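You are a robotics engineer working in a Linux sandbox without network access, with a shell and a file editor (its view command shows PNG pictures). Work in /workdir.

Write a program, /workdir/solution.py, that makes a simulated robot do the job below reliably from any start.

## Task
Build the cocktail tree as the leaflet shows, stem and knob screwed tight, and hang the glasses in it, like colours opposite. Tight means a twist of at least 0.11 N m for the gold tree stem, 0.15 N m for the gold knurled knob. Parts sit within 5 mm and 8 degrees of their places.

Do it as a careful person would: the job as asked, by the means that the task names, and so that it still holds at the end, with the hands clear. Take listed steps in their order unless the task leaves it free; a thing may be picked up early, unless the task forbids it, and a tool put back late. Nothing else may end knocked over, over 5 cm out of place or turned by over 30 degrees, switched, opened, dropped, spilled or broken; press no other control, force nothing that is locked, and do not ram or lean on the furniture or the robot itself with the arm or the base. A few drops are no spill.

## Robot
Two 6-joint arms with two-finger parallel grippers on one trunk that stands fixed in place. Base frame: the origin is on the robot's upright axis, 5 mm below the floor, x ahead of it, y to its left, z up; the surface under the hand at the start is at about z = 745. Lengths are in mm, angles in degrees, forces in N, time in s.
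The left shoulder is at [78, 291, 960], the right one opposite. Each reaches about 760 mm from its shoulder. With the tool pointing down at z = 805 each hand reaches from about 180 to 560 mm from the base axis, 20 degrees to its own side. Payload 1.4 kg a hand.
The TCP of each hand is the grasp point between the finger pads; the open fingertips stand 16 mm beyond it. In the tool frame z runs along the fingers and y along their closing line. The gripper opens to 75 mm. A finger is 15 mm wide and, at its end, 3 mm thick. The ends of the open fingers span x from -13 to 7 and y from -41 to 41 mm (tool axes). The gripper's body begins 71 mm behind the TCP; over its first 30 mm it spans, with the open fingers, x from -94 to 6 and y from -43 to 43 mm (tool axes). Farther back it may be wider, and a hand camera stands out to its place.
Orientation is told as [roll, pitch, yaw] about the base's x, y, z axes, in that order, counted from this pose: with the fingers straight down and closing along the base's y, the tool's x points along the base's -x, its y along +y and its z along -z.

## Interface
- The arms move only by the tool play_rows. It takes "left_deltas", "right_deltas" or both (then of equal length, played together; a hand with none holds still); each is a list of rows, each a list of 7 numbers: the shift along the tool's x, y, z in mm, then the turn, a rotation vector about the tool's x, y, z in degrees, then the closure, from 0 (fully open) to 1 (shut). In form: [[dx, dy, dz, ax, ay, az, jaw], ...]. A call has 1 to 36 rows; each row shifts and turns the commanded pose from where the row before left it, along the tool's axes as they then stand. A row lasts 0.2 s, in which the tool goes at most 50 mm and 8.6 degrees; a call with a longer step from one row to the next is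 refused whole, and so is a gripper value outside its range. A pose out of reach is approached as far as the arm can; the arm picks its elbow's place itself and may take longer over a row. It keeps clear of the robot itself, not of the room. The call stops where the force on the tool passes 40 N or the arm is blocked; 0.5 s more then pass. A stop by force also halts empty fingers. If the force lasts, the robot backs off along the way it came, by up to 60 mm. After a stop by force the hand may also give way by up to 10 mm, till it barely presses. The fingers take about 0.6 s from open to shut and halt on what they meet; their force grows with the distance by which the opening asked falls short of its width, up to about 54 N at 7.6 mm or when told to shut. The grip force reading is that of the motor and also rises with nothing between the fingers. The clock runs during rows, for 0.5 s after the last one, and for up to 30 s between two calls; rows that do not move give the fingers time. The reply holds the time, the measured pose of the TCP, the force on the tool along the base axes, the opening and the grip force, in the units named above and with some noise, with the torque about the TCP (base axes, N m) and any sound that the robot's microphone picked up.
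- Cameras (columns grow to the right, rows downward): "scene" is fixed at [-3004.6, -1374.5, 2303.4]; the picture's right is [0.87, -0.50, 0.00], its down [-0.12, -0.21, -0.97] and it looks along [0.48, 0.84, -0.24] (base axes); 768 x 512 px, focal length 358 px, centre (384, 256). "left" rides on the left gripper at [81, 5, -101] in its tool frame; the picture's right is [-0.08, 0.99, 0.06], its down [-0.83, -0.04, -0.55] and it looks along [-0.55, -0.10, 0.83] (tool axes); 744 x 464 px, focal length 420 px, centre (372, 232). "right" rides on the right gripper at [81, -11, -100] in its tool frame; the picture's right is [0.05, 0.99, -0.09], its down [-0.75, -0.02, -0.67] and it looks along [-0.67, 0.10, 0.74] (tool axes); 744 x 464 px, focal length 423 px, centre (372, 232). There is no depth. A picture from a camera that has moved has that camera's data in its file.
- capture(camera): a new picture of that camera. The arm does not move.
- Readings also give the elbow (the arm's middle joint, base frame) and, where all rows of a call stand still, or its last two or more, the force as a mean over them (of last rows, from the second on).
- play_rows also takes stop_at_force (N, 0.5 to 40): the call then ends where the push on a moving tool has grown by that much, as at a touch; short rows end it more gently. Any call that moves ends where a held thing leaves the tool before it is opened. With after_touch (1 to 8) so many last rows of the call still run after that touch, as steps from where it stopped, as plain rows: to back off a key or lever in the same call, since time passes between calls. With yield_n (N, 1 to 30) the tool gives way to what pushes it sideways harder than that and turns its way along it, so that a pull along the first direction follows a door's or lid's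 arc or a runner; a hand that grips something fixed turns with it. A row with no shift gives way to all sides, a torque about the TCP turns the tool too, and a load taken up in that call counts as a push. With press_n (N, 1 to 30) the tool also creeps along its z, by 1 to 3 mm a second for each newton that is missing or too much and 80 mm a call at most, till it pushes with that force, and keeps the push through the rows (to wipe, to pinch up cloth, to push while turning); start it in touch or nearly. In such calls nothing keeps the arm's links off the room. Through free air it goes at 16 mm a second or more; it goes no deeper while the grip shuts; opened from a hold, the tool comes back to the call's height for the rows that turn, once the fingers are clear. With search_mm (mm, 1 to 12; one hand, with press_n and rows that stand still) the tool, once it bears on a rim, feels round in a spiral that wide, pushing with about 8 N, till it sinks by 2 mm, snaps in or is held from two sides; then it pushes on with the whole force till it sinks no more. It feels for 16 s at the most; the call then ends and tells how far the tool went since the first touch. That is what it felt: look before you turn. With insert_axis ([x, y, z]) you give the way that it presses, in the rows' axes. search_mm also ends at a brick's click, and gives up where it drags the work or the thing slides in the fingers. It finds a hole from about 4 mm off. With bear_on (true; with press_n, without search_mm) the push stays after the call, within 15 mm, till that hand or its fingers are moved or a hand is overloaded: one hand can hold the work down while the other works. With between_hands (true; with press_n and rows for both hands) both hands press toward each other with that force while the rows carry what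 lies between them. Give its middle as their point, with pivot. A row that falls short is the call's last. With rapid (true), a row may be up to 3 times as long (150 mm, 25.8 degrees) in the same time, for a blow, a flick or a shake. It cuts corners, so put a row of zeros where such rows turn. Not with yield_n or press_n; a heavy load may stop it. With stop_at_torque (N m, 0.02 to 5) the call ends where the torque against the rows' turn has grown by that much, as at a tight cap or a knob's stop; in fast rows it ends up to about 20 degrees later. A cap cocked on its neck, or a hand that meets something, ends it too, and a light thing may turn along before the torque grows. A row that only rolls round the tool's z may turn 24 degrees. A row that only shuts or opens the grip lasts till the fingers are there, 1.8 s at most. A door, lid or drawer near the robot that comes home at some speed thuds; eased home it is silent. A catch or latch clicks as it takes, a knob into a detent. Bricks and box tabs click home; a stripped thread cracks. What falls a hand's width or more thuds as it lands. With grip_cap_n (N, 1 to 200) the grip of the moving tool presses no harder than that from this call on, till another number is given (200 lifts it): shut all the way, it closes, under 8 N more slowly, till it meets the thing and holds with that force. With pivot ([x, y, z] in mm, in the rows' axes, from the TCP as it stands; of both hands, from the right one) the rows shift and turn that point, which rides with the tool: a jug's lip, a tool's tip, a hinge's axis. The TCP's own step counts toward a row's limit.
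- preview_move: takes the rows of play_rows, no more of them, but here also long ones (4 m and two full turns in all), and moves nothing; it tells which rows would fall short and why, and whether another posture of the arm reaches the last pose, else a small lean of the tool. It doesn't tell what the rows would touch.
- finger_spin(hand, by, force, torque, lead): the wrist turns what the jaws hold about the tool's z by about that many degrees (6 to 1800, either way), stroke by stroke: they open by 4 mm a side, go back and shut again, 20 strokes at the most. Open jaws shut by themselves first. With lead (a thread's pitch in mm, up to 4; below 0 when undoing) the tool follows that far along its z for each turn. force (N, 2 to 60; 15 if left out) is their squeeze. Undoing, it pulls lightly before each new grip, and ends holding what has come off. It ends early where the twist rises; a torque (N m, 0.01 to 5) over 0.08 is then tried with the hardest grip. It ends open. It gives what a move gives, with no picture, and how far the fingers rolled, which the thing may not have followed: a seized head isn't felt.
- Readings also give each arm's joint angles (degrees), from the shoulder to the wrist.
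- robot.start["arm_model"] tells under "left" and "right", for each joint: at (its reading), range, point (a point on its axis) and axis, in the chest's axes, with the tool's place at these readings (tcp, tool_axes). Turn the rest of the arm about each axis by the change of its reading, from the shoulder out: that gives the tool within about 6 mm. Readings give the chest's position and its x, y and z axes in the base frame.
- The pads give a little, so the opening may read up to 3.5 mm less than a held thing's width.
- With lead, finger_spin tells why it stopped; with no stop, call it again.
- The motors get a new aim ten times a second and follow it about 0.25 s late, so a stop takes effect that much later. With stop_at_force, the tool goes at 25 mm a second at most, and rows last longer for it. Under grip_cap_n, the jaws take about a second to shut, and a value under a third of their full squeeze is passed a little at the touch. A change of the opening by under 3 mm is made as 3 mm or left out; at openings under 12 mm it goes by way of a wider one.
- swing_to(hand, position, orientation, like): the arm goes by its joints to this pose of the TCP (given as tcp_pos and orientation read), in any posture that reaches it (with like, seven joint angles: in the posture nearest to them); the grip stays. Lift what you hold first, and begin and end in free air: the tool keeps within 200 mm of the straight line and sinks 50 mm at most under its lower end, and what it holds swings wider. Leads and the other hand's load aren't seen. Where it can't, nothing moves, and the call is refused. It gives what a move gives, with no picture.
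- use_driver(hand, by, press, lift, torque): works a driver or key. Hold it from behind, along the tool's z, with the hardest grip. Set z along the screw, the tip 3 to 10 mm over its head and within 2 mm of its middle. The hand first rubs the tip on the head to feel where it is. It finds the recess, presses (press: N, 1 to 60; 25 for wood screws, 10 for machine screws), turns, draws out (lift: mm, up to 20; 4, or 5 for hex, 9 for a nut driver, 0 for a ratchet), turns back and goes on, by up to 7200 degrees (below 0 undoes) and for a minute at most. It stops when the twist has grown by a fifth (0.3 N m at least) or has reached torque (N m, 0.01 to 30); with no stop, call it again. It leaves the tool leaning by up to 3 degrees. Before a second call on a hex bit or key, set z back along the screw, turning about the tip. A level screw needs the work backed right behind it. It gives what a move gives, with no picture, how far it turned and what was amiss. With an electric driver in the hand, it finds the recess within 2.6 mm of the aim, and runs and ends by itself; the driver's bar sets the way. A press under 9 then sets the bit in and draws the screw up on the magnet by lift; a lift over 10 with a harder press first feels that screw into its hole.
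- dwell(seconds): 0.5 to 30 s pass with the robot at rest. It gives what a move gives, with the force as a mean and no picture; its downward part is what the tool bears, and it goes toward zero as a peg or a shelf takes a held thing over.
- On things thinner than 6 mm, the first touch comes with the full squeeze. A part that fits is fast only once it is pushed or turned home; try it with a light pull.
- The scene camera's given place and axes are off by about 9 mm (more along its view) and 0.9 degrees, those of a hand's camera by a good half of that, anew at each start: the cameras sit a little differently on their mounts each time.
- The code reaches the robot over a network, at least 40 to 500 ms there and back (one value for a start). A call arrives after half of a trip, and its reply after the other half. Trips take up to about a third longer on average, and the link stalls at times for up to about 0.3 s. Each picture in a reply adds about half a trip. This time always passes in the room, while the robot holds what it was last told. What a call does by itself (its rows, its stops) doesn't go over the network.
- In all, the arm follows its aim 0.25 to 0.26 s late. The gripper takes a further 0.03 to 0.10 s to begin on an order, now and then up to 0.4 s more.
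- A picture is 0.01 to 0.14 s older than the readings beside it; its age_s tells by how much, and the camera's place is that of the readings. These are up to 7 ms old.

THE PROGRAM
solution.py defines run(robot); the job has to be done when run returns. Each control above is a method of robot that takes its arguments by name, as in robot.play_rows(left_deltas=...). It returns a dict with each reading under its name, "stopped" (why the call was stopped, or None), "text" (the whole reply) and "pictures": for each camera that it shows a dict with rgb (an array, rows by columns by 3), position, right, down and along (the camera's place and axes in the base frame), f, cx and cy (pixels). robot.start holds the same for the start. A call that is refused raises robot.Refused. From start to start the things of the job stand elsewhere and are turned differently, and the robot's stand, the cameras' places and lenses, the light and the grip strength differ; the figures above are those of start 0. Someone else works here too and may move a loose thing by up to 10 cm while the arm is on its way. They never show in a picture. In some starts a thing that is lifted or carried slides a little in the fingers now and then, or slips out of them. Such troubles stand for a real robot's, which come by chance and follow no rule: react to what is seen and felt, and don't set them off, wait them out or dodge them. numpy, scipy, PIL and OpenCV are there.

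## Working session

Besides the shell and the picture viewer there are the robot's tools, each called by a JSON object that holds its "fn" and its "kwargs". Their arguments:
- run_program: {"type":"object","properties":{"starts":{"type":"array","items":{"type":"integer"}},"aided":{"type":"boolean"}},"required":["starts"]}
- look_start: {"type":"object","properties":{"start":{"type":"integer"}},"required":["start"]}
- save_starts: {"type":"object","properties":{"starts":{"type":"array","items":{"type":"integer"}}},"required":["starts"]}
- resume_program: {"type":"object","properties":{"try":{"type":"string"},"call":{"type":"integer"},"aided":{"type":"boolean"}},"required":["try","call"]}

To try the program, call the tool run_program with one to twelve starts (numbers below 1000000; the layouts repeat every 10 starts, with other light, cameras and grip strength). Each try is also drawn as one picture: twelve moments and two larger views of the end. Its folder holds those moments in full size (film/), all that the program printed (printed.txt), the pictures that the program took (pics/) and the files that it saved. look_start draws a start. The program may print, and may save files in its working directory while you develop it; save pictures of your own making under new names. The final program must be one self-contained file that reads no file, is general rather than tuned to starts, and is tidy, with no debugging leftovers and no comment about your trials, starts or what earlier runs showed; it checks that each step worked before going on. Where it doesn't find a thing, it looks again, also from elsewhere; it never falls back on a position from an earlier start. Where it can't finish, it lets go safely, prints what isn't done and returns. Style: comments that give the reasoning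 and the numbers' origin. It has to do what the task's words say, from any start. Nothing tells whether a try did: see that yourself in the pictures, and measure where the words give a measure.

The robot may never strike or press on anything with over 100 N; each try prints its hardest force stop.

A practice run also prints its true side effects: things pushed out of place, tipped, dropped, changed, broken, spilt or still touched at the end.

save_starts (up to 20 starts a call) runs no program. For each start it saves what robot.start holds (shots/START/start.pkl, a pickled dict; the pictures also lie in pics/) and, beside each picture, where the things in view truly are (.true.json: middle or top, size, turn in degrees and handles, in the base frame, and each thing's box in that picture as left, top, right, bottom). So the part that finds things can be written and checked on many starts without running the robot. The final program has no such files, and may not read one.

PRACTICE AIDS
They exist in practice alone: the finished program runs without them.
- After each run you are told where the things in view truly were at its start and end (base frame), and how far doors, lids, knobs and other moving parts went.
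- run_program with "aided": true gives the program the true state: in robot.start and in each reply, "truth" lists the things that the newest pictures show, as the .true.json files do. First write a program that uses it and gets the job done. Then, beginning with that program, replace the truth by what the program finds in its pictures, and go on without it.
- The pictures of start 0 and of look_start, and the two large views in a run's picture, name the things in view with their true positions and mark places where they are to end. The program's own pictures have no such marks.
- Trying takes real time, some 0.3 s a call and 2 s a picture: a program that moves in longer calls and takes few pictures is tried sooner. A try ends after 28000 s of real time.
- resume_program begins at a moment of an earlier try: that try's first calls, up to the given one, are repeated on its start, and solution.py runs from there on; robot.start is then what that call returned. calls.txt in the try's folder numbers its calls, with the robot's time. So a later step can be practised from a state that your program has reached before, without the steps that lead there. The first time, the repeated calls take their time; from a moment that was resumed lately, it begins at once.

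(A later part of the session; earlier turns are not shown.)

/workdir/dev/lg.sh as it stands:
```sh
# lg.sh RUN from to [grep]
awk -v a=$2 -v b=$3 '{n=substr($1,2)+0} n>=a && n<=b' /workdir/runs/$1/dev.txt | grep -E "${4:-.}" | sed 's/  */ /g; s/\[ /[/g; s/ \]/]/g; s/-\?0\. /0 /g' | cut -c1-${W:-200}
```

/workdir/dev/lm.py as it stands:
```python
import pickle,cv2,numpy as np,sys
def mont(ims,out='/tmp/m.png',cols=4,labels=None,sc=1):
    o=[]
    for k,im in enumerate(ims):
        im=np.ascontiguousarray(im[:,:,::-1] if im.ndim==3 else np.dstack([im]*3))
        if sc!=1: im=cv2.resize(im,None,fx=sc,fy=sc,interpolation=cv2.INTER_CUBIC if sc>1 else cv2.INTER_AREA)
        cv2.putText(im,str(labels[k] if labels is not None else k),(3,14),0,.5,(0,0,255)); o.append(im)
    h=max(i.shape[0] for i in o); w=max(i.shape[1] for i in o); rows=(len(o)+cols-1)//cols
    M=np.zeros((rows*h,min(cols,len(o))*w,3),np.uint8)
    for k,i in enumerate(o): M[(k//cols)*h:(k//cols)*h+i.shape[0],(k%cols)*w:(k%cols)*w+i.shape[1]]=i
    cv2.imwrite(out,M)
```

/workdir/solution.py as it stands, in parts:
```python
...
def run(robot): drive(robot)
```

```bash
cd /workdir/dev; W=190 bash lg.sh 022_start5 64 75; cat crop.py ov.py mc.py | head -60
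```

```text
[64 100] PIC 18 l 0.2s 6 
[64 100] CHECKPOINT 
[64 100] >> set_aside hub[768.2 -195.9 752.3]
[64 100] >> fetch hub[768.2 -195.9 752.3] 
[64 100] >> make_way hub[768.2 -195.9 752.3]
[64 100] >> draw_nearer hub[768.2 -195.9 752.3]
[65 105] l 15 [-74.5 383.6 -390.2 -53.5 2.5 -53.7] 0.67 -> [303.8 364.1 1104.8] [0 -39.7 14.6] F [-0.3 0.2 -2.5] t -0.06 w 25.1 0.0 
[66 109] r 14 [4.1 151.6 457.3 -2.7 14.6 68.4] 0.4 -> [657.4 -215.8 806.1] [30.6 -1.6 -79.5] F [4.8 -0.1 0.7] t 0.06 w 45.1 0.0 
[67 109] PIC 19 r 0.1s 3 
[68 110] r 3 [0.8 -11.6 19.9 -0.2 0.1 -0.1] 0.98 -> [657.9 -216.1 783.1] [30.5 -1.5 -79.6] F [-1. -0.8 0.5] t 0.02 w 2.0 0.0 
[69 111] r 2 [2.9 -6.1 10.8 0.2 0.2 -0.1] 0.98 -> [658.1 -212.9 771.3] [30.6 -1.4 -79.5] F [-1. -1.3 1.6] t 0.05 w 2.0 0.0 
[70 113] r 5 [-0.1 -9.8 15.7 0.3 0 -0.] 0.98 -> [657.4 -214.3 754.4] [30.3 -1.3 -79.5] F [2.4 -0.3 1.1] t 0.02 w 2.0 0.0 
[71 118] r 20 [3.3 -69.3 -39.9 0 0 0.] 0.98 -> [586.5 -222. 753.8] [32. -1.3 -79.6] F [2.3 1.7 0.8] t -0.05 w 2.0 0.1 
[72 118] r 1 [-0.6 11. -0.9 -2.1 -0.2 0.2] 0.98 -> [587.6 -221.9 754.2] [32.3 -1.3 -79.7] F [-1.2 0.2 -1.8] t -0.04 w 2.0 0.1 
[73 120] r 5 [-1.2 26.2 -41.8 0.1 0 0.] 0.98 -> [583.9 -222.6 798.8] [31.6 -1.3 -79.7] F [4.6 1.5 -2.2] t -0.01 w 2.0 0.1 
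[73 120] >> look_anew hub[712.1 -202.3 752.7]
[74 124] r 19 [4.9 92.1 -12.7 -12.6 11.8 -99.4] 0.0 -> [633.9 -215. 861.8] [-1.5 -30.1 22.9] F [-12. -2. -1.3] t 0.02 w 75.0 0.0 
[75 124] PIC 20 r 0.2s 5 hub[56.2 6.3 0 0 0 0.1] s1.00/1.00
[75 124] CHECKPOINT 
[75 124] >> set_aside hub[768.2 -196. 752.6]
[75 124] >> fetch hub[768.2 -196. 752.6] 
[75 124] >> make_way hub[768.2 -196. 752.6]
[75 124] >> draw_nearer hub[768.2 -196. 752.6]
import sys,glob
from har import *
from lm import mont
def rundir(a): return glob.glob(f'/workdir/runs/{a}*')[0] if '_' not in a else '/workdir/runs/'+a
def getview(r,i):
    w,arm,d=load(f'{rundir(r)}/ov/{i}.pkl'); d['rgb']=cv2.imdecode(d['rgb'],1); w.white=w.white.astype(float); w.not_white=w.not_white.astype(float); return w,arm,d
if __name__=='__main__':
    # run kind z halfsize scale pics...
    r,name,z,hs,sc=sys.argv[1],sys.argv[2],float(sys.argv[3]),int(sys.argv[4]),float(sys.argv[5]); o=[]
    for i in sys.argv[6:]:
        raw=i.endswith('r'); w,arm,d=getview(r,i.rstrip('r')); v=w.see(arm,d)
        t=[t for t in w.things if t.kind.name==name][0] if name!='held' else [a.held for a in w.arms if a.held][0]
        c=v.picture.project(apply(inv(arm.camera.T)@t.T,[0,0,z]))
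        im=cv2.resize(d['rgb'],None,fx=sc,fy=sc,interpolation=2) if raw else overlay(S,v,sc)
        o.append(cv2.getRectSubPix(im,(int(2*hs*sc),)*2,tuple((c*sc).tolist())))
    mont(o,cols=min(4,int(1700/(2*hs*sc))),labels=sys.argv[6:])
import sys,glob,cv2
from lm import mont
r=glob.glob(f'/workdir/runs/{sys.argv[1]}*')[0] if '_' not in sys.argv[1] else '/workdir/runs/'+sys.argv[1]; idx=sys.argv[2:]
n=len(idx); mont([cv2.imread(f'{r}/ov/{i}.jpg')[...,::-1] for i in idx],cols=3 if n>4 else 2,labels=idx,sc=.66 if n>4 else 1)
"""mc.py kind half scale run:pic ... : crop with colour map and a forced fit"""
from crop import *
name,hs,sc=sys.argv[1],int(sys.argv[2]),float(sys.argv[3]); o=[]; lab=[]
for a in sys.argv[4:]:
    r,i,*k=a.split(':'); w,arm,d=getview(r.replace('.','_start'),i); nm=k[0] if k else name
    ts=[t for t in w.things if t.kind.name.startswith(nm) and (t.kind is not REST)]; m0={t:t.misses for t in ts}
    v=w.see(arm,d); t=max(ts,key=lambda t:t.misses-m0[t]); pic=v.picture
    M=inv(arm.camera.T)@t.T; c=pic.project(apply(M,t.kind.shape.middle))
    f=Fit(pic,t.kind.shape,M,spread(1.5,2),v.others(t),(10,6,4,3,2))
    im=cv2.resize(d['rgb'],None,fx=sc,fy=sc,interpolation=2); mp=cv2.resize(np.dstack([(pic.maps[t.kind.colour]*255).astype(np.uint8)]*3),None,fx=sc,fy=sc)
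    if f.count:
        ol=f.outline; fill=sample(pic.maps[t.kind.colour],(ol.pixels-2.5*ol.normal)[ol.outer][None]).mean()
        for p,g,ou in zip(ol.pixels,f.agrees,ol.outer):
            if ou: cv2.circle(mp,tuple(((p+.5)*sc).astype(int).tolist()),1,(0,255,0) if g else (255,0,0),-1)
        px=sample(d['rgb'],(ol.pixels-5*ol.normal)[ol.outer][None])[0]
        print(a,f'sup {f.support:.2f} share {f.share:.2f} n {f.count} fill {fill:.2f}',step_between(M,f.M),'rgb',np.percentile(px,[25,50,75],axis=0).round().tolist(),'white',np.median(arm.whites,0).round(2).tolist(),'m',t.misses)
    for x in (im,mp): o.append(cv2.getRectSubPix(x,(int(2*hs*sc),)*2,tuple((c*sc).tolist()))); lab.append(a)
mont(o,cols=2*int(800/(2*hs*sc)),labels=lab)
```

```bash
cd /workdir/dev; export OPENBLAS_NUM_THREADS=1; python3 ov.py 022_start7 51 52 53 55
```

```text
(no output)
```

View /tmp/m.png

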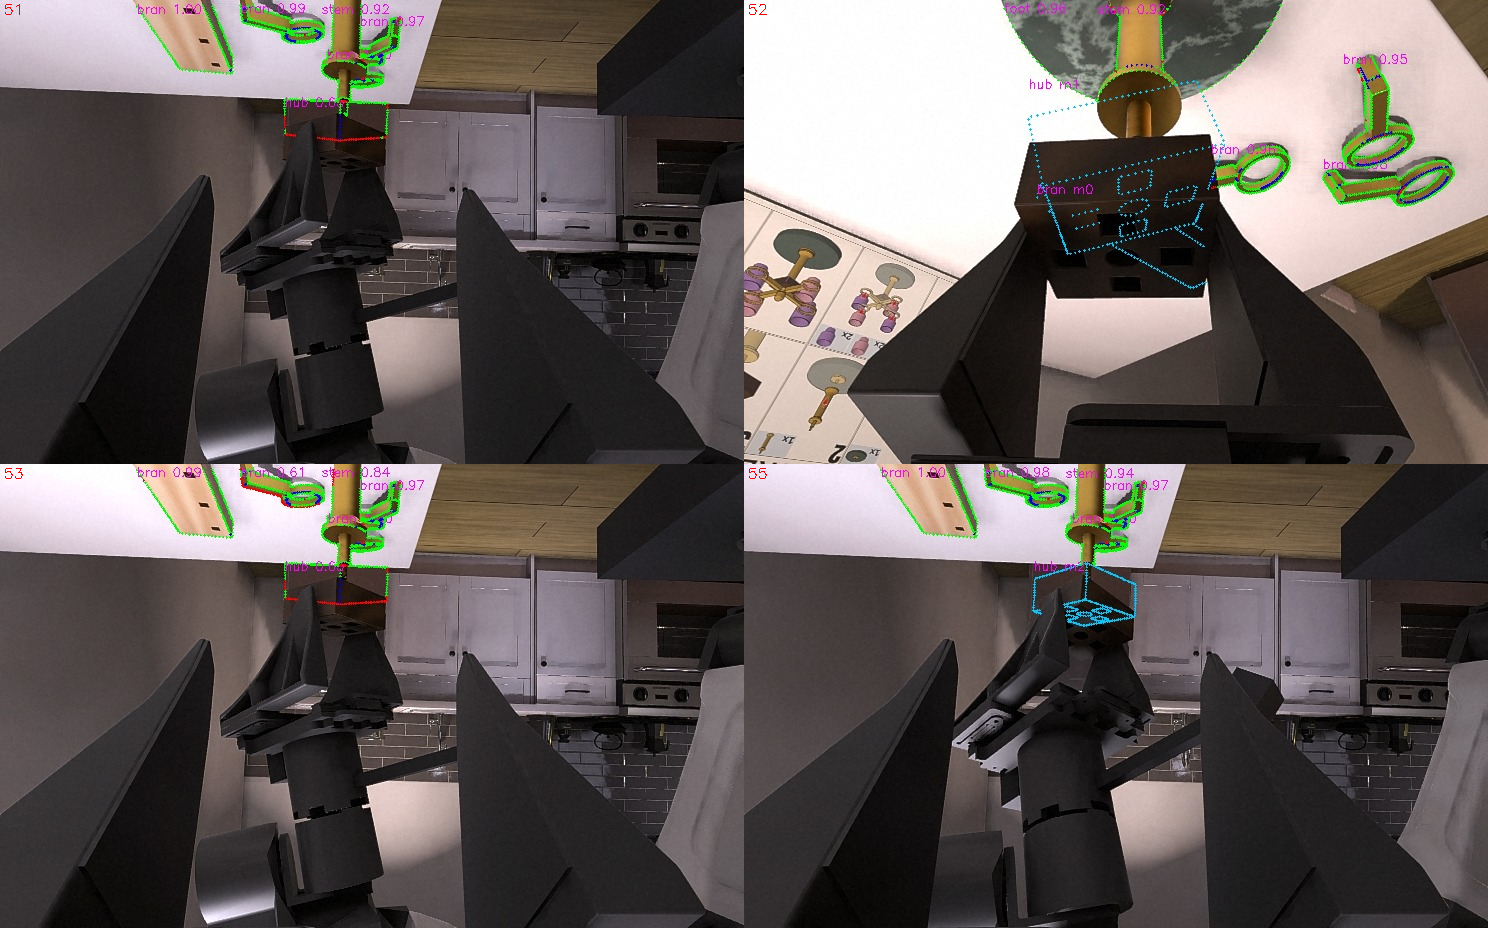

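```bash
cd /workdir/dev; W=170 bash lg.sh 022_start9 470 560 "PIC|>>|##" | head -50; grep -h "## press ('branch" ../runs/02[2]*/dev.txt ../runs/019*/dev.txt | sed 's/  */ /g' | cut -c1-130 | head -70
```

```text
[471 694] PIC 57 r 0.3s 7 knob[-1.4 -1.3 -2. 0.2 4.5 0.1] s0.95/0.78
[471 694] >> fetch branch[297.4 463.1 737.8] 
[471 694] >> pick left branch[297.4 463.1 737.8] 
[474 700] PIC 58 l 0.2s 3 
[482 707] PIC 59 l 0.2s 2 HELD bran[-0.3 -0.3 -1.1 -0.1 0.3 -0.4] s0.70/0.31
[485 716] PIC 60 r 0.4s 6 hub m1
[486 716] PIC 61 l 0.2s 6 HELD bran[-0.4 -0.2 0.6 -0.1 -0.3 -0.1] s0.66/0.26
[487 716] PIC 62 r 0.4s 6 hub m1
[493 721] PIC 63 l 0.3s 7 HELD bran[-1.7 -1.4 2.3 3.9 -0.1 -0.7] s0.86/0.27
[494 721] PIC 64 r 0.6s 6 bran[2.2 4.4 -1.1 -3.4 -0.1 1.8] s0.79/0.53; hub m1
[498 726] ## press ('branch', 0) [-0.1 -0.1 24.7 -0.4 -0.1] -> [-0.8 1.2 19.3 -0.8 0.3] False
[500 728] PIC 65 l 0.3s 7 HELD bran[-2.4 -4.5 1.6 3.6 0 -1.9] s0.85/0.27
[501 728] PIC 66 r 0.5s 6 bran[1.9 5.1 -2.2 -3.4 -0.1 2.1] s0.79/0.56; hub m1
[504 732] ## press ('branch', 0) [-0.3 0.2 22.1 -0.2 -0.] -> [0.7 0.9 19.5 -1. 0.8] False
[506 734] PIC 67 l 0.4s 7 HELD bran[-1.9 -5.1 2.1 3.3 0.2 -2.] s0.87/0.27
[507 734] PIC 68 r 0.5s 6 bran[1.6 6.3 -1.7 -3.2 -0.1 2.4] s0.82/0.54; hub m1
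[511 739] ## press ('branch', 0) [0 -0.4 24.2 -0.2 0.2] -> [-0.3 -0.1 19.1 -0.8 0.7] False
[513 740] PIC 69 l 0.3s 7 HELD bran[-1.8 -6.3 1.9 3. 0.2 -2.4] s0.87/0.27
[514 740] PIC 70 r 0.5s 6 bran[1.7 6.7 -2.2 -3. -0.1 2.6] s0.77/0.52; hub m1
[516 744] ## press ('branch', 0) [1.3 0.5 23.9 0 0.1] -> [0.6 0.9 19.3 -0.4 0.4] False
[518 746] PIC 71 l 0.3s 7 HELD bran[-2.1 -6.7 2.5 2.8 0.1 -2.6] s0.84/0.27
[519 746] PIC 72 r 0.5s 6 bran[1.8 7.8 -2. -2.8 -0.2 2.6] s0.87/0.64; hub m1
[529 756] ## press ('branch', 0) [-1. 0 23.7 -0.8 0.2] -> [-0.8 -0.3 19. -1.7 0.9] False
[531 757] PIC 73 l 0.3s 7 HELD bran[-1.7 -7.8 1.7 3. 0.3 -2.7] s0.79/0.27
[532 757] PIC 74 r 0.5s 6 bran[1.8 7.4 -2. -3.3 -0.3 3.] s0.84/0.61; hub m1
[542 767] ## press ('branch', 0) [0.4 -3.1 24.7 0.2 -0.] -> [1.6 -1.8 19. -0.5 0.9] False
[544 768] PIC 75 l 0.3s 7 HELD bran[-2.6 -7.6 3.3 2.7 0 -3.1] s0.74/0.28
[545 768] PIC 76 r 0.5s 6 bran[3.4 6.4 -4. -2.4 0.2 2.7] s0.83/0.59; hub m1
[551 774] PIC 77 l 0.3s 7 HELD bran[-2.4 -6.1 2.4 3. 0.3 -2.6] s0.83/0.26
[552 774] PIC 78 r 0.5s 6 bran[1.8 5.7 -2.5 -3.1 0 2.2] s0.81/0.55; hub m1
[555 778] ## press ('branch', 0) [0.2 2.6 23.3 0.5 0.2] -> [0 2.8 19.6 -0.1 0.7] False
[557 780] PIC 79 l 0.3s 7 HELD bran[-2. -5.8 2.7 3.1 0.1 -2.3] s0.79/0.25
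[558 780] PIC 80 r 0.5s 6 bran[1.5 7.5 -2. -2.8 -0.2 2.9] s0.84/0.61; hub m1
[453 693] ## press ('branch', 3) [-0.2 0.1 22.2 -0. 0.4] -> [ 0.3 -0.1 -0.2 -0.5 0.2] True
[481 729] ## press ('branch', 0) [-0.5 0.3 23.7 0.7 -0.6] -> [ 0.7 -1.3 19.7 0.1 -0.2] False
[489 737] ## press ('branch', 0) [ 0.6 -0.3 22.5 0.2 -0.3] -> [-0.5 -0.2 0.2 -0.3 0.1] True
[446 684] ## press ('branch', 3) [ 0.1 0.4 24.3 0.8 -0. ] -> [ 0.9 -0.2 -0.4 0.6 0. ] True
[460 765] ## press ('branch', 3) [ 0.5 -0.3 24.5 -0.1 -0.6] -> [ 0.2 -0.4 0.1 -0.3 -0.7] True
[512 843] ## press ('branch', 0) [-0. -0. 23.6 -0.1 0.5] -> [ 0.5 -0.2 -0.5 -0.5 0.7] True
[541 885] ## press ('branch', 1) [-0.1 0.2 24.3 0.1 -0.2] -> [-0.4 0.5 19.5 0.6 0.2] False
[547 892] ## press ('branch', 1) [ 0.2 0.1 24.4 0.5 -0.1] -> [-0.7 1.1 19.6 0.8 0.5] False
[551 897] ## press ('branch', 1) [-0.6 0.3 23.3 0.6 0.2] -> [-0.1 -0. 19.5 0.9 0.4] False
[556 904] ## press ('branch', 1) [ 0.2 -0.9 24.2 0.6 -0.1] -> [-0.5 -0.6 19.7 1. 0.5] False
[562 911] ## press ('branch', 1) [ 0.6 0.7 22.1 0.6 -0.2] -> [0.9 0.1 0.3 0.7 0. ] True
[592 956] ## press ('branch', 2) [-0.2 0.3 23.7 -0.1 0. ] -> [-0.9 0.3 19.9 0.6 -0.8] False
[603 968] ## press ('branch', 2) [-0.4 -0.4 23.2 0.2 -0.1] -> [ 0.4 0.1 0.6 0.2 -0.3] True
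[498 726] ## press ('branch', 0) [-0.1 -0.1 24.7 -0.4 -0.1] -> [-0.8 1.2 19.3 -0.8 0.3] False
[504 732] ## press ('branch', 0) [-0.3 0.2 22.1 -0.2 -0. ] -> [ 0.7 0.9 19.5 -1. 0.8] False
[511 739] ## press ('branch', 0) [-0. -0.4 24.2 -0.2 0.2] -> [-0.3 -0.1 19.1 -0.8 0.7] False
[516 744] ## press ('branch', 0) [ 1.3 0.5 23.9 -0. 0.1] -> [ 0.6 0.9 19.3 -0.4 0.4] False
[529 756] ## press ('branch', 0) [-1. 0. 23.7 -0.8 0.2] -> [-0.8 -0.3 19. -1.7 0.9] False
[542 767] ## press ('branch', 0) [ 0.4 -3.1 24.7 0.2 -0. ] -> [ 1.6 -1.8 19. -0.5 0.9] False
[555 778] ## press ('branch', 0) [ 0.2 2.6 23.3 0.5 0.2] -> [-0. 2.8 19.6 -0.1 0.7] False
[588 804] ## press ('branch', 0) [-1.9 7.4 26.9 0. -1.2] -> [-2.2 11.5 18.8 -0.2 -1.5] False
[601 826] ## press ('branch', 0) [-0.5 0.2 24.6 0.2 -0.1] -> [-0.7 0.3 19.2 -0.5 0.4] False
[607 832] ## press ('branch', 0) [-0.1 -0.3 24. 0.4 -0.1] -> [-0.1 0.2 19.8 -0.3 0.5] False
[611 836] ## press ('branch', 0) [-0.2 -1.3 23.5 0.2 -0. ] -> [-1. -0.5 19.6 -0.4 0.4] False
[616 841] ## press ('branch', 0) [ 0.7 0.5 23. 0.6 -0.1] -> [ 0.8 0.4 19.6 0.2 0.3] False
[625 849] ## press ('branch', 0) [-1.5 0.4 25. 0.1 -0.4] -> [-1.9 0.6 19.3 -0.7 0.4] False
[638 860] ## press ('branch', 0) [ 1.1 -1.7 23.2 0. -0.2] -> [ 0.7 -2.3 18.7 -0.6 0.4] False
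[660 878] ## press ('branch', 0) [-0.5 2.5 23.7 0.2 -0.4] -> [-0.3 2.6 19.6 -0.3 0.1] False
[669 886] ## press ('branch', 0) [-1.9 -1.9 23.4 0.1 0. ] -> [-1.8 -2.2 20.5 -0.8 0.7] False
[683 904] ## press ('branch', 0) [-0.1 0.5 23.3 0.9 -0.7] -> [-0.9 -0.7 0.9 0.8 -0.5] True
[728 968] ## press ('branch', 3) [-0.1 0.6 24.2 -0.6 0.3] -> [-0.4 0.2 0.2 -1.3 -0.2] True
[756 1003] ## press ('branch', 1) [ 0.1 0.1 23.5 0.1 -0.1] -> [ 1.2 -0.6 0.5 0.2 -0. ] True
[813 1073] ## press ('branch', 2) [ 0.1 -0.2 23.4 -0.1 -0. ] -> [-0.3 -0.4 20.3 0.7 -0.8] False
[820 1079] ## press ('branch', 2) [-0.1 0.1 23. 0.3 -0.6] -> [-0.4 -0.1 19.7 0.7 -0.9] False
[828 1087] ## press ('branch', 2) [ 0.4 0.5 24.3 0.3 -0.5] -> [-0.4 0.4 19.9 0.4 -0.6] False
[835 1093] ## press ('branch', 2) [-1. -0.5 23.5 0.4 -0.3] -> [-0.3 -0.2 20.4 1.1 -1. ] False
[845 1104] ## press ('branch', 2) [ 1.7 0.1 22.1 0.3 -0.1] -> [ 0.7 1.3 0.6 1.2 -0.9] True
[625 888] ## press ('branch', 0) [-0.1 0.3 22.2 -0. -0.3] -> [ 0.1 0.4 0.4 -0.2 -0.3] True
[668 945] ## press ('branch', 3) [-0.1 0.4 21.9 -0.3 0.4] -> [-0. -0.1 0.2 -0.5 0.1] True
[738 1040] ## press ('branch', 1) [ 0.2 0. 24.2 0.5 0.2] -> [-0.4 -0.9 19.9 1. 0.8] False
[747 1049] ## press ('branch', 1) [-0.2 -0. 23.7 0.7 0.3] -> [-0.6 1.1 0.5 0.7 0.3] True
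[780 1091] ## press ('branch', 2) [ 0.3 0.1 23.2 0.3 -0.1] -> [-0.4 -0.5 0.3 0.5 -0.8] True
[462 683] ## press ('branch', 0) [-0.4 -0.5 23.1 -0.1 -0.6] -> [ 0. 0.2 0.1 -0.2 -0.6] True
[505 746] ## press ('branch', 3) [ 0.4 0.3 23.4 -0.3 0.6] -> [-0.4 0.2 -0.4 -0. 0.7] True
[552 808] ## press ('branch', 1) [-0.5 0. 24.2 0.1 0.2] -> [ 0.1 -0.1 -0.3 0.1 0.5] True
[579 849] ## press ('branch', 2) [-0.4 -0. 24.3 -0.6 0.5] -> [ 0.5 1. 0.2 -0.5 0.3] True
```

```bash
cd /workdir/dev; export OPENBLAS_NUM_THREADS=1; python3 crop.py 022_start9 held 0 130 2 65 66 66r 76; cat ../src/d_vision.py
```

```text
# ======================================================================================================
# Pictures
# ======================================================================================================

# Each material's hue angle in the plane of (log R/G, log G/B) after white balance on the table: centre,
# half width, and the chroma from which it counts. Measured in hand-camera pictures under varied light.
HUES = {GOLD: (87, 25, 0.25), WALNUT: (29, 22, 0.10), MARBLE: (158, 42, 0.06), BEECH: (50, 13, 0.16),
        PINK: (-20, 23, 0.085), PURPLE: (-70, 26, 0.085)}


def ramp(value, middle, width):
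    return np.clip((value - middle) / width + 0.5, 0, 1)


def sample(image, at):
    """Bilinear samples of an image at an array of pixel positions."""
    at = at.astype(np.float32)
    return cv2.remap(image, at[..., 0], at[..., 1], cv2.INTER_LINEAR, borderMode=cv2.BORDER_REPLICATE)


class Picture:
    """A hand camera's picture, with a 0..1 map for each material. Poses here are in the camera's frame."""

    def __init__(self, data, whites):
        self.rgb, self.f = data["rgb"], data["f"]
        self.centre = np.array([data["cx"], data["cy"]]) - 0.5
        self.size = np.array(self.rgb.shape[1::-1])
        smooth = cv2.GaussianBlur(self.rgb.astype(np.float32), (0, 0), 0.9)
        red, green, blue = cv2.split(smooth)
        a, b = np.log((red + 6) / (green + 6)), np.log((green + 6) / (blue + 6))  # 6: tames the grain of dark pixels
        self.bright = cv2.max(red, cv2.max(green, blue))
        neutral = (self.bright < 246) & (green > 90) & (abs(a) < 0.22) & (abs(b) < 0.22)
        # The table is white, so most neutral pixels tell the camera's colour cast; `whites` keeps its history.
        if neutral.mean() > 0.25 or not whites:
            whites.append([np.median(c[neutral][::7]) if neutral.any() else 0.0 for c in (a, b)])
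        white = np.median(whites, axis=0)
        self.chroma, hue = cv2.cartToPolar(a - float(white[0]), b - float(white[1]), angleInDegrees=True)
        self.chroma -= float(norm(white)) * ramp(self.bright, 246, 8)  # clipped pixels have lost the cast
        self.maps = {}
        for colour, (middle, half, least) in HUES.items():
            off = abs(abs(hue - (middle + 180) % 360) - 180)
            self.maps[colour] = ramp(half - off, 0, 8) * ramp(self.chroma, least, least)
        # A flat gold face that mirrors a lamp is white, and whiter than the table.
        dimmest = cv2.min(red, cv2.min(green, blue))
        glare = ramp(dimmest, max(232.0, float(np.percentile(dimmest[::6, ::6], 92)) + 22), 10)
        self.maps[GOLD] = np.maximum(self.maps[GOLD], cv2.dilate(glare, np.ones((3, 3), np.uint8)))
        self.maps[BLACK] = ramp(-self.bright, -115, 130) * ramp(-self.chroma, -0.3, 0.2)
        # Glossy walnut and marble can look plain dark grey, and glare cannot be told from an overexposed table.
        plain = 1 - np.max([self.maps[colour] for colour in HUES], axis=0)
        dark = plain * ramp(-self.bright / float(np.percentile(self.bright[::6, ::6], 90)), -0.5, 0.2)
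        self.may_be = dict(self.maps)
        for colour, alike in ((WALNUT, dark), (MARBLE, dark), (GOLD, ramp(dimmest, 244, 12))):
            self.may_be[colour] = np.maximum(self.maps[colour], 0.7 * alike)
        # Shadows change brightness but not colour, so colour differences weigh more in locating an edge.
        self.tones = cv2.merge([(red + green + blue) / 3, 2 * (red - green), 2 * (green - blue)])

    def project(self, points):
        return points[..., :2] / np.maximum(points[..., 2:], 1.0) * self.f + self.centre

    def rays(self, pixels):
        xy = (np.asarray(pixels, float) - self.centre) / self.f
        return np.concatenate([xy, np.ones(xy.shape[:-1] + (1,))], axis=-1)

    def inside(self, pixels, margin=0):
        return ((pixels >= margin) & (pixels <= self.size - 1 - margin)).all(-1)

    def paint(self, bodies, grow=0):
        """Mask of the pixels that the (shape, pose) bodies cover."""
        mask = np.zeros(self.rgb.shape[:2], np.uint8)
        for shape, M in bodies:
            for corners in shape.corners:
                points = apply(M, corners)
                if points[:, 2].min() > 4:
                    hull = cv2.convexHull((self.project(points) * 8).astype(np.int32))
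                    cv2.fillConvexPoly(mask, hull, 1, shift=3)
        return cv2.dilate(mask, np.ones((2 * grow + 1,) * 2, np.uint8)) if grow else mask


class Outline:
    """The edges of a shape at pose M that a picture should show, given the other (shape, pose) bodies."""

    def __init__(self, picture, shape, M, others=()):
        back = inv(M)
        local, tangent, outward, colour, contour = shape.edges(back[:3, 3])
        points = apply(M, local)
        pixels = picture.project(points)
        across = np.cross(points, tangent @ M[:3, :3].T)  # normal of the plane through eye and edge
        length = norm(across, axis=1) / norm(points, axis=1)
        normal = unit(across[:, :2]) * np.sign((across * (outward @ M[:3, :3].T)).sum(1))[:, None]
        beside = picture.rays(pixels + 3 * normal) * points[:, 2:]
        keep = picture.inside(pixels, 4) & (points[:, 2] > 20) & (length > 0.25)
        outer = contour & np.isinf(shape.entry(back[:3, 3], apply(back, beside)))
        outer |= contour & (colour != shape.colours[0]) & (norm(local[:, :2], axis=1) > 10)  # gold boss on marble
        self.whole = max(1, (outer & (length > 0.25)).sum())
        for other, N in others:
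            if keep.any() and overlap_in_view(shape, M, other, N):
                there, index = inv(N), np.flatnonzero(keep)
                share = other.entry(there[:3, 3], apply(there, np.vstack([points[index], beside[index]])))
                share = share.reshape(2, -1)
                # An edge is lost behind another body, and also in front of one of the same material.
                keep[index] = (share.min(0) > 1) & ~(np.isfinite(share[1]) & (colour[index] == other.colours[0]))
        self.local, self.pixels, self.normal = local[keep], pixels[keep], normal[keep]
        self.colour, self.outer = colour[keep], outer[keep]

    def search(self, picture, reach):
        """Looks along each normal for the edge; returns its offset in pixels and a 0..1 strength."""
        offsets = np.arange(-reach - 4, reach + 5)
        lines = self.pixels[:, None] + offsets[:, None] * self.normal[:, None]
        side = self.normal[:, None, ::-1] * [1, -1]
        tones = (sample(picture.tones, lines + side) + sample(picture.tones, lines - side)) / 2
        slope = norm(tones[:, 2:] - tones[:, :-2], axis=2)[:, 2:-2]
        before, here, after = slope[:, :-2], slope[:, 1:-1], slope[:, 2:]
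        material = np.zeros(lines.shape)
        for colour, (k, maps) in itertools.product(set(self.colour), enumerate((picture.maps, picture.may_be))):
            material[self.colour == colour, :, k] = sample(maps[colour], lines[self.colour == colour])
        mean = (material[:, :-2] + material[:, 1:-1] + material[:, 2:]) / 3
        drop = np.clip(mean[:, :-6] - mean[:, 6:], 0, 1).max(2)  # the material inside, something else outside
        # Inner edges have no such test, so they count only once the fit is close.
        kind = np.where(self.outer[:, None], drop, 0.6 * (reach <= 3) * (here > 10))
        strength = kind * here / (here + 15) * ((here >= before) & (here > after))
        best = (strength * (1 - 0.4 * (offsets[4:-4] / reach) ** 2)).argmax(1)
        low, top, high, strength = (v[np.arange(len(best)), best] for v in (before, here, after, strength))
        return best - reach + np.clip(0.5 * (high - low) / (2 * top - low - high + 1e-6), -0.5, 0.5), strength


def overlap_in_view(a, A, b, B):
    p, q = apply(A, a.middle), apply(B, b.middle)
    cones = np.arcsin(min(1, a.radius / norm(p))) + np.arcsin(min(1, b.radius / norm(q)))
    return angle_between(p, q) * DEG < cones


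class Fit:
    """A shape's pose fitted to the edges in a picture, from a guess M with covariance `loose`."""

    def __init__(self, picture, shape, M, loose, others=(), reaches=(12, 8, 5, 3, 2), begin=None):
        self.M, self.support, self.count, self.share, self.merit = M if begin is None else begin, 0.0, 0, 0.0, 0.0
        stiff = np.zeros((7, 7))
        stiff[:6, :6] = np.linalg.inv(loose + 1e-6 * np.eye(6))
        stiff[6, 6] = 1 / 0.25 ** 2  # blur and sharpening move a whole outline in or out by about 0.25 px
        swell = 0.0
        for reach in reaches:
            outline = Outline(picture, shape, self.M, others)
            if outline.outer.sum() < 10:
                return
            offset, strength = outline.search(picture, reach)
            found = outline.pixels + offset[:, None] * outline.normal
            # Neighbouring samples share their errors, so at most one for each 6 px, and 60 in all, count fully.
            cells = len(np.unique((outline.pixels // 6) @ [1, 1000]))
            worth = min(cells, 60) / len(offset)
            for scale in (0.6 * reach, 0.3 * reach, 0.25 * reach):
                points = apply(self.M, outline.local)
                miss = ((picture.project(points) - found) * outline.normal).sum(1) + swell * outline.outer
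                pull = np.c_[outline.normal, -(outline.normal * points[:, :2]).sum(1) / points[:, 2]]
                pull *= picture.f / points[:, 2:]
                J = np.c_[pull, np.cross(points - self.M[:3, 3], pull) * DEG, outline.outer]
                weight = worth * ramp(strength, 0.25, 0.4) / (1 + (miss / scale) ** 2) ** 2 / (0.7 * scale) ** 2
                H, g = J.T @ (J * weight[:, None]), -J.T @ (miss * weight)
                step = np.linalg.solve(H + stiff, g - stiff @ np.r_[step_between(M, self.M), swell])
                self.M, swell = nudged(self.M, step), swell + step[6]
        # What the picture alone says about a step from self.M, with the swell eliminated.
        g = g - H @ step
        g[6] -= stiff[6, 6] * swell
        link = H[:6, 6] / (H[6, 6] + stiff[6, 6])
        self.information, self.gradient = H[:6, :6] - np.outer(link, H[6, :6]), g[:6] - link * g[6]
        self.outline, self.found = outline, found
        self.agrees = (abs(miss) < 1.3) & (strength > 0.12)
        self.count = int(self.agrees[outline.outer].sum())
        self.support = self.count / outline.outer.sum()  # of the outline that should show
        self.share = self.count / outline.whole  # of the whole outline
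        self.merit = self.count * self.support ** 2
```

View /tmp/m.png

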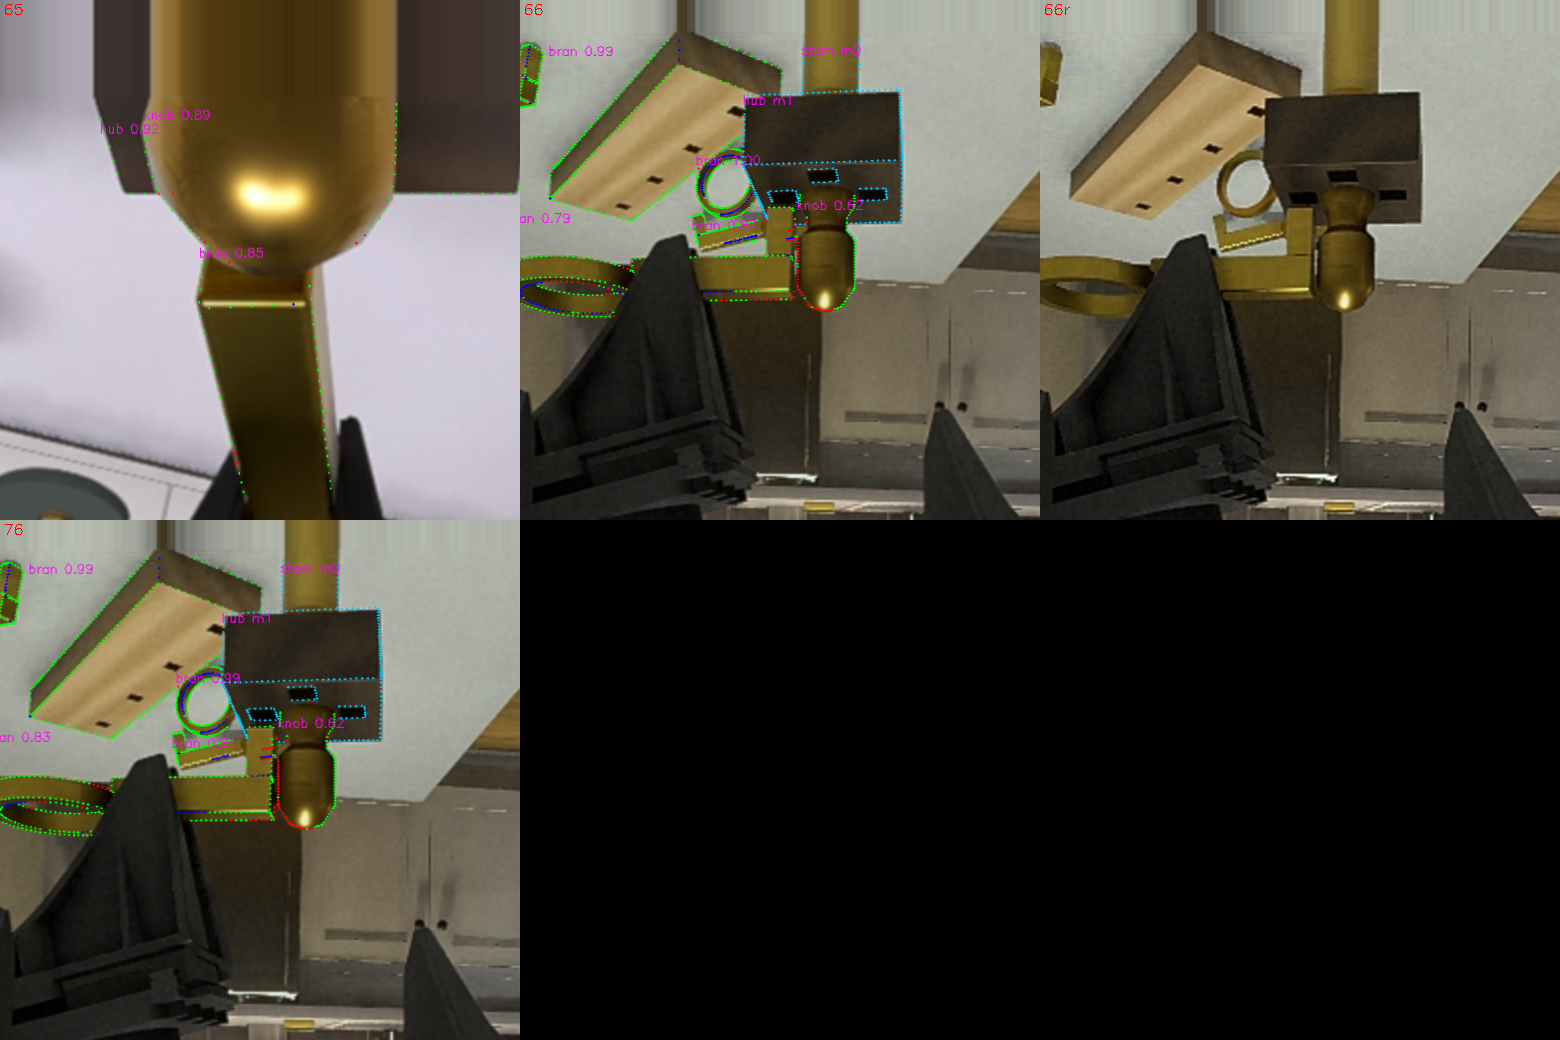

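```bash
cd /workdir/dev; export OPENBLAS_NUM_THREADS=1; cat gt.py ms.py; python3 gt.py 022.9:60 022.9:63 022.9:64; python3 mc.py hub 90 2 022.9:60 022.9:64
```

```text
"""gt.py run:pic... : print gate statistics"""
from crop import *
ab=World.absorb; up=World.update; cur=[None]
def absorb(s,cam,node,shape,fit,gate=np.inf):
    M,J=s.relative(cam,node); st=step_between(M,fit.M); R=cam.T[:3,:3]
    cur[0]=(getattr(getattr(node,'kind',0),'name','hand'),round(fit.support,2),np.r_[R@st[:3],R@st[3:]]); return ab(s,cam,node,shape,fit,gate)
def update(s,H,miss,noise,gate=np.inf):
    x=miss@np.linalg.solve(H@s.P@H.T+noise,miss)
    if cur[0] and x>8: print('  ',*cur[0],round(x))
    cur[0]=None; return up(s,H,miss,noise,gate)
World.absorb=absorb; World.update=update
for a in sys.argv[1:]:
    r,i=a.split(':'); w,arm,d=getview(r.replace('.','_start'),i); print(a,arm.name); w.see(arm,d)
    for t in w.things:
        if t.kind in (STEM,HUB) and t.seated: print('   local',t.kind.name,t.local[:3,3],t.local[:2,2]/DEG,t.T[:2,2]/DEG)
"""re-see stored views; count fresh misses by kind"""
from crop import *
import collections
from multiprocessing import Pool
def one(a):
    r,i=a; w,arm,d=getview(r,i)
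    for t in w.things: t.__dict__.setdefault('seated',False)
    m0={t:(t.misses,t.local.copy()) for t in w.things}; t0=time.process_time(); w.see(arm,d)
    return [(t.kind.name,'new' if t not in m0 else 'miss' if t.misses>m0[t][0] else 'jump' if norm(step_between(m0[t][1],t.local))>4 and i>12 else 'seen' if t.seen_in==w.pictures else 'out',f'{r[:3]}.{r[9:]}:{i}') for t in w.things],time.process_time()-t0
if __name__=='__main__':
    step=int(sys.argv[1]); jobs=[(os.path.basename(r),i) for a in sys.argv[2:] for r in sorted(glob.glob(f'/workdir/runs/{a}*')) for i in range(3,len(glob.glob(r+'/ov/*.pkl'))+1,step)]
    res=Pool(2).map(one,jobs); C=collections.defaultdict(lambda:collections.defaultdict(list))
    for l,t in res:
        for k,s,n in l: C[k][s].append(n)
    for k,c in C.items(): print(k,'seen',len(c['seen']),*[f'| {s} {len(c[s])} '+' '.join(c[s][::len(c[s])//5+1]) for s in ('miss','jump','new') if c[s]])
    print('cpu',np.mean([t for l,t in res]).round(2))
022.9:60 right
   local stem [ 0.1  0.  28.2] [-0.  -0.1] [ 0. -0.]
   local hub [ -0.2   0.1 121.1] [ 0.1 -0.2] [ 0.1 -0.2]
022.9:63 left
   branch 0.83 [ 1.1 -0.9 -0.9 -3.6 -0.9 -0.4] 58
   knob 0.9 [-1.8 -0.5  1.9 -0.2  1.4 -0. ] 15
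   branch 0.86 [ 2.8 -0.7 -2.  -3.7 -1.1 -0.3] 71
   local stem [ 0.1  0.  28.3] [-0.  -0.1] [ 0. -0.]
   local hub [ -0.2   0.1 121.1] [ 0.1 -0.1] [ 0.1 -0.2]
022.9:64 right
   branch 0.79 [-3.4  0.5  1.5  3.4  1.1  0.1] 107
   branch 0.79 [-3.4  3.9  0.5  3.7  0.8 -0.9] 118
   local stem [ 0.1  0.  28.3] [-0.  -0.1] [ 0. -0.]
   local hub [ -0.2   0.1 121.2] [ 0.1 -0.1] [ 0.1 -0.2]
022.9:60 sup 0.68 share 0.59 n 82 fill 0.28 [ 0.2  0.1  0.6 -0.4  0.4  0.3] rgb [[43.0, 35.0, 26.0], [49.0, 40.0, 28.0], [58.0, 48.0, 33.0]] white [-0.019999999552965164, 0.05999999865889549] m 1
022.9:64 sup 0.56 share 0.50 n 69 fill 0.15 [ 0.1  0.1  0.9 -0.4  0.4 -0.1] rgb [[42.0, 35.0, 24.0], [48.0, 40.0, 27.0], [58.0, 48.0, 32.0]] white [-0.019999999552965164, 0.05999999865889549] m 1
```

```bash
cd /workdir/dev; export OPENBLAS_NUM_THREADS=1; W=170 bash lg.sh 022_start13 489 500; W=170 bash lg.sh 022_start13 52 64 "PIC|>>|##"; ls ../runs/022_start13/ck | sort -n | tail -3;  W=150 bash lg.sh 022_start9 33 49; W=200 bash lg.sh 022_start15 470 500 "PIC|>>|##|STOP"
```

```text
[489 737] r 6 [3.6 0 15.1 0 0 0.] 1.0 -> [450.4 -120.7 924.5] [0.1 -13.3 67.2] F [2.4 2. 4.7] t 0.0 w 11.1 56.9 
[489 737] ## press ('branch', 0) [0.6 -0.3 22.5 0.2 -0.3] -> [-0.5 -0.2 0.2 -0.3 0.1] True
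[490 738] r 1 [2.2 -1.7 -0.3 -0.3 0 0.] 1.0 -> [450.6 -121.2 924.8] [0 -13.4 67.1] F [2.1 1.9 3.2] t -0.03 w 11.1 56.8 
[491 739] r 1 [0 0 0 0 0 0.] 0.67 -> [450.6 -121.2 924.8] [0.2 -13.5 67.1] F [0 0.4 1.5] t -0.03 w 25.1 0.1 
[492 740] r 4 [1.8 0.1 -37.6 -0.1 0 0.] 0.67 -> [447. -131.8 952.8] [0.7 -12.8 67.] F [-0.1 -0.2 -2.9] t 0.01 w 25.1 0.1 
[493 740] PIC 71 r 0.3s 6 bran[-5.2 7.9 -12.4 5.6 1.6 -1.1] s0.89/0.46
[494 740] PIC 72 l 0.3s 8 
[494 740] >> verify 
[494 740] CHECKPOINT 
[494 740] >> fetch branch[301.1 -95.1 781.9] 
[494 740] >> make_way branch[301.1 -95.1 781.9]
[494 740] >> draw_nearer branch[301.1 -95.1 781.9]
[495 746] l 12 [95.2 309.9 -186.8 -53.3 10 -53.] 0.0 -> [303.8 364.3 1107.1] [0 -39.7 14.3] F [0.3 -0.7 0.] t -0.01 w 74.8 0.1 
[495 746] ## TROUBLE the right arm finds no free way ['draw_nearer:1877', 'go:1663', 'travel:1291', 'route:1206']
[495 746] CHECKPOINT 
[495 746] >> fetch branch[301.1 -95.1 781.9] 
[495 746] >> make_way branch[301.1 -95.1 781.9]
[495 746] >> draw_nearer branch[301.1 -95.1 781.9]
[495 746] ## TROUBLE the right arm finds no free way ['draw_nearer:1877', 'go:1663', 'travel:1291', 'route:1206']
[495 746] CHECKPOINT 
[495 746] >> fetch branch[301.1 -95.1 781.9] 
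[495 746] >> make_way branch[301.1 -95.1 781.9]
[495 746] >> draw_nearer branch[301.1 -95.1 781.9]
[495 746] ## TROUBLE the right arm finds no free way ['draw_nearer:1877', 'go:1663', 'travel:1291', 'route:1206']
[495 746] ## END 5 pics 72 cpu 49
[55 91] PIC 13 r 0.2s 3 foot[5.3 0.7 0.1 0 0 0.] s0.91/0.67
[55 91] >> fetch stem[420.5 463. 814.4] 
[55 91] >> pick left stem[420.5 463. 814.4] 
[58 99] PIC 14 l 0.9s 2 stem m1; NEW knob[417.7 458.5 759.6]
[60 102] PIC 15 l 0.3s 2 stem m2; GONE knob
[60 102] ## TROUBLE the stem is not where it was ['screw:2206', 'fetch:1851', 'pick:1768', 'approach:1757']
[60 102] >> look_anew stem[420.8 463.2 814.5]
[62 106] PIC 16 l 0.1s 2 
[62 106] >> fetch stem[421.6 463. 815.3] 
[62 106] >> pick left stem[421.6 463. 815.3] 
[64 112] PIC 17 l 0.9s 1 stem m1; bran m1; NEW knob[433.4 466.1 759.7]
458.pkl
494.pkl
495.pkl
[33 56] l 1 [-1. -2.3 -1.5 0 -0.2 -0.1] 0.71 -> [547.8 155.1 790.4] [-1.2 -17.6 -44.3] F [2.5 -0.9 -0.8] t -0.01 w 22.3 0.0 
[34 57] l 1 [-0.2 -0.6 -4.1 -0.1 0.4 -0.1] 0.71 -> [546.9 154.8 793.3] [-1.3 -17.3 -44.4] F [1.8 -0.2 -1.9] t 0.0 w 22.3 0.1 
[35 58] l 3 [-0.8 0.8 20.6 -0.2 0.1 -0.2] 0.71 -> [551.2 150.4 779.] [-1.4 -17.3 -43.9] F [-8. 3.2 0.6] t -0.06 w 22.3 0.2 
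[36 59] l 1 [0.8 0.6 5.1 -0.2 0.1 0.3] 0.71 -> [553.9 149.1 775.4] [-1.3 -17.3 -44.3] F [-2.3 1.3 0.6] t -0.04 w 22.3 0.1 
[37 60] l 1 [2.4 -0.5 0.8 -0.2 0.1 -0.1] 0.71 -> [554.1 149.4 775.5] [-1.2 -17.4 -44.3] F [2.8 -0.9 1.1] t 0.02 w 22.0 0.1 
[38 60] l 1 [2.4 -0.8 1. -0.1 0.2 -0.1] 0.71 -> [553.5 149.1 774.9] [-0.9 -17.6 -44.4] F [-3.9 1.3 3.2] t -0.08 w 22.3 0.1 
[39 62] l 2 [0 0 0 0 0 0.] 1.0 {'grip_cap_n': 200} -> [553.5 149.4 775.1] [-1.1 -17.8 -44.4] F [2.1 -0.2 1.4] t 0.0 w 7.0 50.5 
[40 63] l 4 [10.8 -21.2 -3. 0 0 0.] 1.0 -> [551.1 148.3 774.9] [1.4 -21. -44.7] F [8.9 1.2 -0.6] t -0.06 w 7.2 49.8 
[41 64] l 4 [10.8 -21.2 -3. 0 0 0.] 1.0 -> [544.9 148.5 774.1] [4.5 -22.6 -43.9] F [10.5 2.1 -0.6] t -0.01 w 7.8 50.5 
[42 66] l 4 [10.6 -21.3 -2.9 0 0 0.] 1.0 -> [528.9 145.8 774.7] [6.5 -22.8 -43.4] F [12.1 3.3 -0.1] t -0.04 w 8.1 50.1 
[43 67] l 4 [10.3 -21.5 -2.7 0 0 0.] 1.0 -> [510.1 141.7 774.5] [8.1 -22.8 -43.4] F [9. 3.9 -0.8] t 0.1 w 8.1 50.6 
[44 68] l 4 [9.9 -21.7 -2.6 0 0 0.] 1.0 -> [490.4 135.6 775.5] [9.2 -22.6 -43.4] F [12.9 4. -3.8] t 0.09 w 8.1 49.3 
[45 70] l 4 [9.8 -21.8 -2.4 0 0 0.] 1.0 -> [470.5 129.2 776.] [10.2 -22.6 -43.3] F [12. 5.1 -1.9] t 0.14 w 7.8 50.1 
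[46 71] l 4 [9.7 -21.9 -2.2 0 0 0.] 1.0 -> [450.6 121.9 776.2] [11.2 -22.7 -43.4] F [11.4 6.7 -1.5] t 0.12 w 7.8 50.3 
[47 72] l 4 [9.6 -21.9 -2. 0 0 0.] 1.0 -> [430.2 113.2 777.2] [11.9 -22.8 -43.4] F [9.8 6.5 -1.3] t 0.15 w 7.5 49.6 
[48 74] l 4 [10 -21.8 -1.5 0 0 0.] 1.0 -> [410.9 104.3 778.1] [12.9 -23.1 -43.4] F [11.4 6. -1.] t 0.18 w 7.5 50.2 
[49 76] l 4 [11.3 -21.2 -0.5 0 0 0.] 1.0 -> [342.9 67.1 770.4] [3. -20.3 -45.2] F [-0.6 -0.8 0.3] t 0.01 w 0.0 36.1 STOP stopped in row 4 (left hand):
[49 76] ## TROUBLE the left arm was stopped on its way: stopped in row 4 (left hand): the held thing left the tool; the commanded pose is now the meas
[49 76] CHECKPOINT 
[49 76] >> draw_foot
[470 714] PIC 74 l 0.1s 1 hub m2
[470 714] >> pick left branch[399.6 480.3 742.3] 
[472 720] PIC 75 l 0.2s 5 hub m2
[477 725] PIC 76 l 0.3s 6 HELD bran[-1. -0.3 0.6 0 0 0.4] s0.95/0.61; hub m2
[478 728] l 19 [-473.3 -180.4 33.1 12.5 17.3 30.6] 1.0 -> [466.4 294.3 839.8] [-6.7 -23.9 -69.6] F [-2.2 0 -1.9] t -0.05 w 0.0 36.8 STOP stopped in row 7 (left hand): the held thing left the tool; the
[478 728] ## TROUBLE the left arm was stopped on its way: stopped in row 7 (left hand): the held thing left the tool; the commanded pose is now the measured one ['fit:2161', 'insert:2085', 'go:1663', 
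[480 729] PIC 77 l 0.7s 5 hub m2; NEW bran[525. 392.9 752.9]
[480 729] >> look_anew branch[525. 392.9 752.9]
[482 732] PIC 78 l 0.3s 5 rest[1.8 3.6 7.8 -3.2 -11.9 -0.2] s0.98/0.97; hub m2
[482 732] >> fetch branch[525.3 392.8 753.2] 
[482 732] >> make_way branch[525.3 392.8 753.2]
[482 732] >> draw_nearer branch[525.3 392.8 753.2]
[484 737] PIC 79 l 0.1s 1 hub m2
[490 749] >> look_anew branch[494.1 385.2 754.]
[492 752] PIC 80 l 0.2s 3 hub m2; bran[-8.5 -1.4 0 0 -0.1 -2.4] s0.93/0.93
[492 752] >> fetch branch[487.7 384.3 753.9] 
[492 752] >> make_way branch[487.7 384.3 753.9]
[492 752] >> draw_nearer branch[487.7 384.3 753.9]
[492 752] ## TROUBLE the branch is out of reach ['draw_nearer:1877', 'plan_hook:1640']
[492 752] >> fetch branch[487.7 384.3 753.9] 
[492 752] >> make_way branch[487.7 384.3 753.9]
[492 752] >> draw_nearer branch[487.7 384.3 753.9]
[492 752] ## TROUBLE the branch is out of reach ['draw_nearer:1877', 'plan_hook:1640']
[492 752] ## END 4 pics 80 cpu 42
```

```bash
cd /workdir/dev; export OPENBLAS_NUM_THREADS=1; W=170 bash lg.sh 022_start13 395 494 "PIC|>>|##" | grep -v HELD; cat > ov2.py <<'E'
"""ov2.py run.start:pic ..."""
import sys,cv2
from lm import mont
a=sys.argv[1:]; n=len(a)
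mont([cv2.imread('/workdir/runs/%s/ov/%s.jpg'%tuple(x.replace('.','_start').split(':')))[...,::-1] for x in a],cols=3 if n>4 else 2,labels=a,sc=.66 if n>4 else 1)
E
python3 ov2.py 022.13:14 022.13:71 022.15:78 022.15:80
```

```text
[411 631] PIC 49 r 0.7s 6 knob[0.3 -0.2 2.8 3.1 0 -0.] s0.95/0.75
[411 631] >> verify 
[411 631] >> look_anew knob[421.5 -173.9 938.9]
[414 638] PIC 50 l 0.2s 5 knob[-0.1 -0.2 -2.4 -3.3 -0.1 -0.] s0.95/0.78
[414 638] >> fetch branch[337.4 315.5 742.9] 
[414 638] >> pick right branch[337.4 315.5 742.9] 
[417 646] PIC 51 r 0.5s 3 
[425 653] >> put_down right stop[290.2 -560 758.1][0.2 0 1.] 
[433 668] PIC 54 r 0.6s 4 
[433 668] >> pick right branch[341.6 -562. 743.5] 
[435 672] PIC 55 r 0.1s 1 
[444 686] PIC 57 l 0.2s 6 
[446 686] PIC 59 l 0.3s 6 
[451 689] PIC 61 l 0.3s 6 
[453 693] ## press ('branch', 3) [-0.2 0.1 22.2 0 0.4] -> [0.3 -0.1 -0.2 -0.5 0.2] True
[457 696] PIC 62 r 0.2s 6 
[458 696] PIC 63 l 0.3s 6 
[458 696] >> verify 
[458 696] >> fetch branch[304.9 87.5 742.9] 
[458 696] >> pick right branch[304.9 87.5 742.9] 
[461 704] PIC 64 r 0.2s 4 
[472 721] PIC 66 l 0.3s 7 
[474 721] PIC 68 l 0.3s 7 
[481 729] ## press ('branch', 0) [-0.5 0.3 23.7 0.7 -0.6] -> [0.7 -1.3 19.7 0.1 -0.2] False
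[484 730] PIC 70 l 0.3s 7 
[489 737] ## press ('branch', 0) [0.6 -0.3 22.5 0.2 -0.3] -> [-0.5 -0.2 0.2 -0.3 0.1] True
[493 740] PIC 71 r 0.3s 6 bran[-5.2 7.9 -12.4 5.6 1.6 -1.1] s0.89/0.46
[494 740] PIC 72 l 0.3s 8 
[494 740] >> verify 
[494 740] >> fetch branch[301.1 -95.1 781.9] 
[494 740] >> make_way branch[301.1 -95.1 781.9]
[494 740] >> draw_nearer branch[301.1 -95.1 781.9]
```

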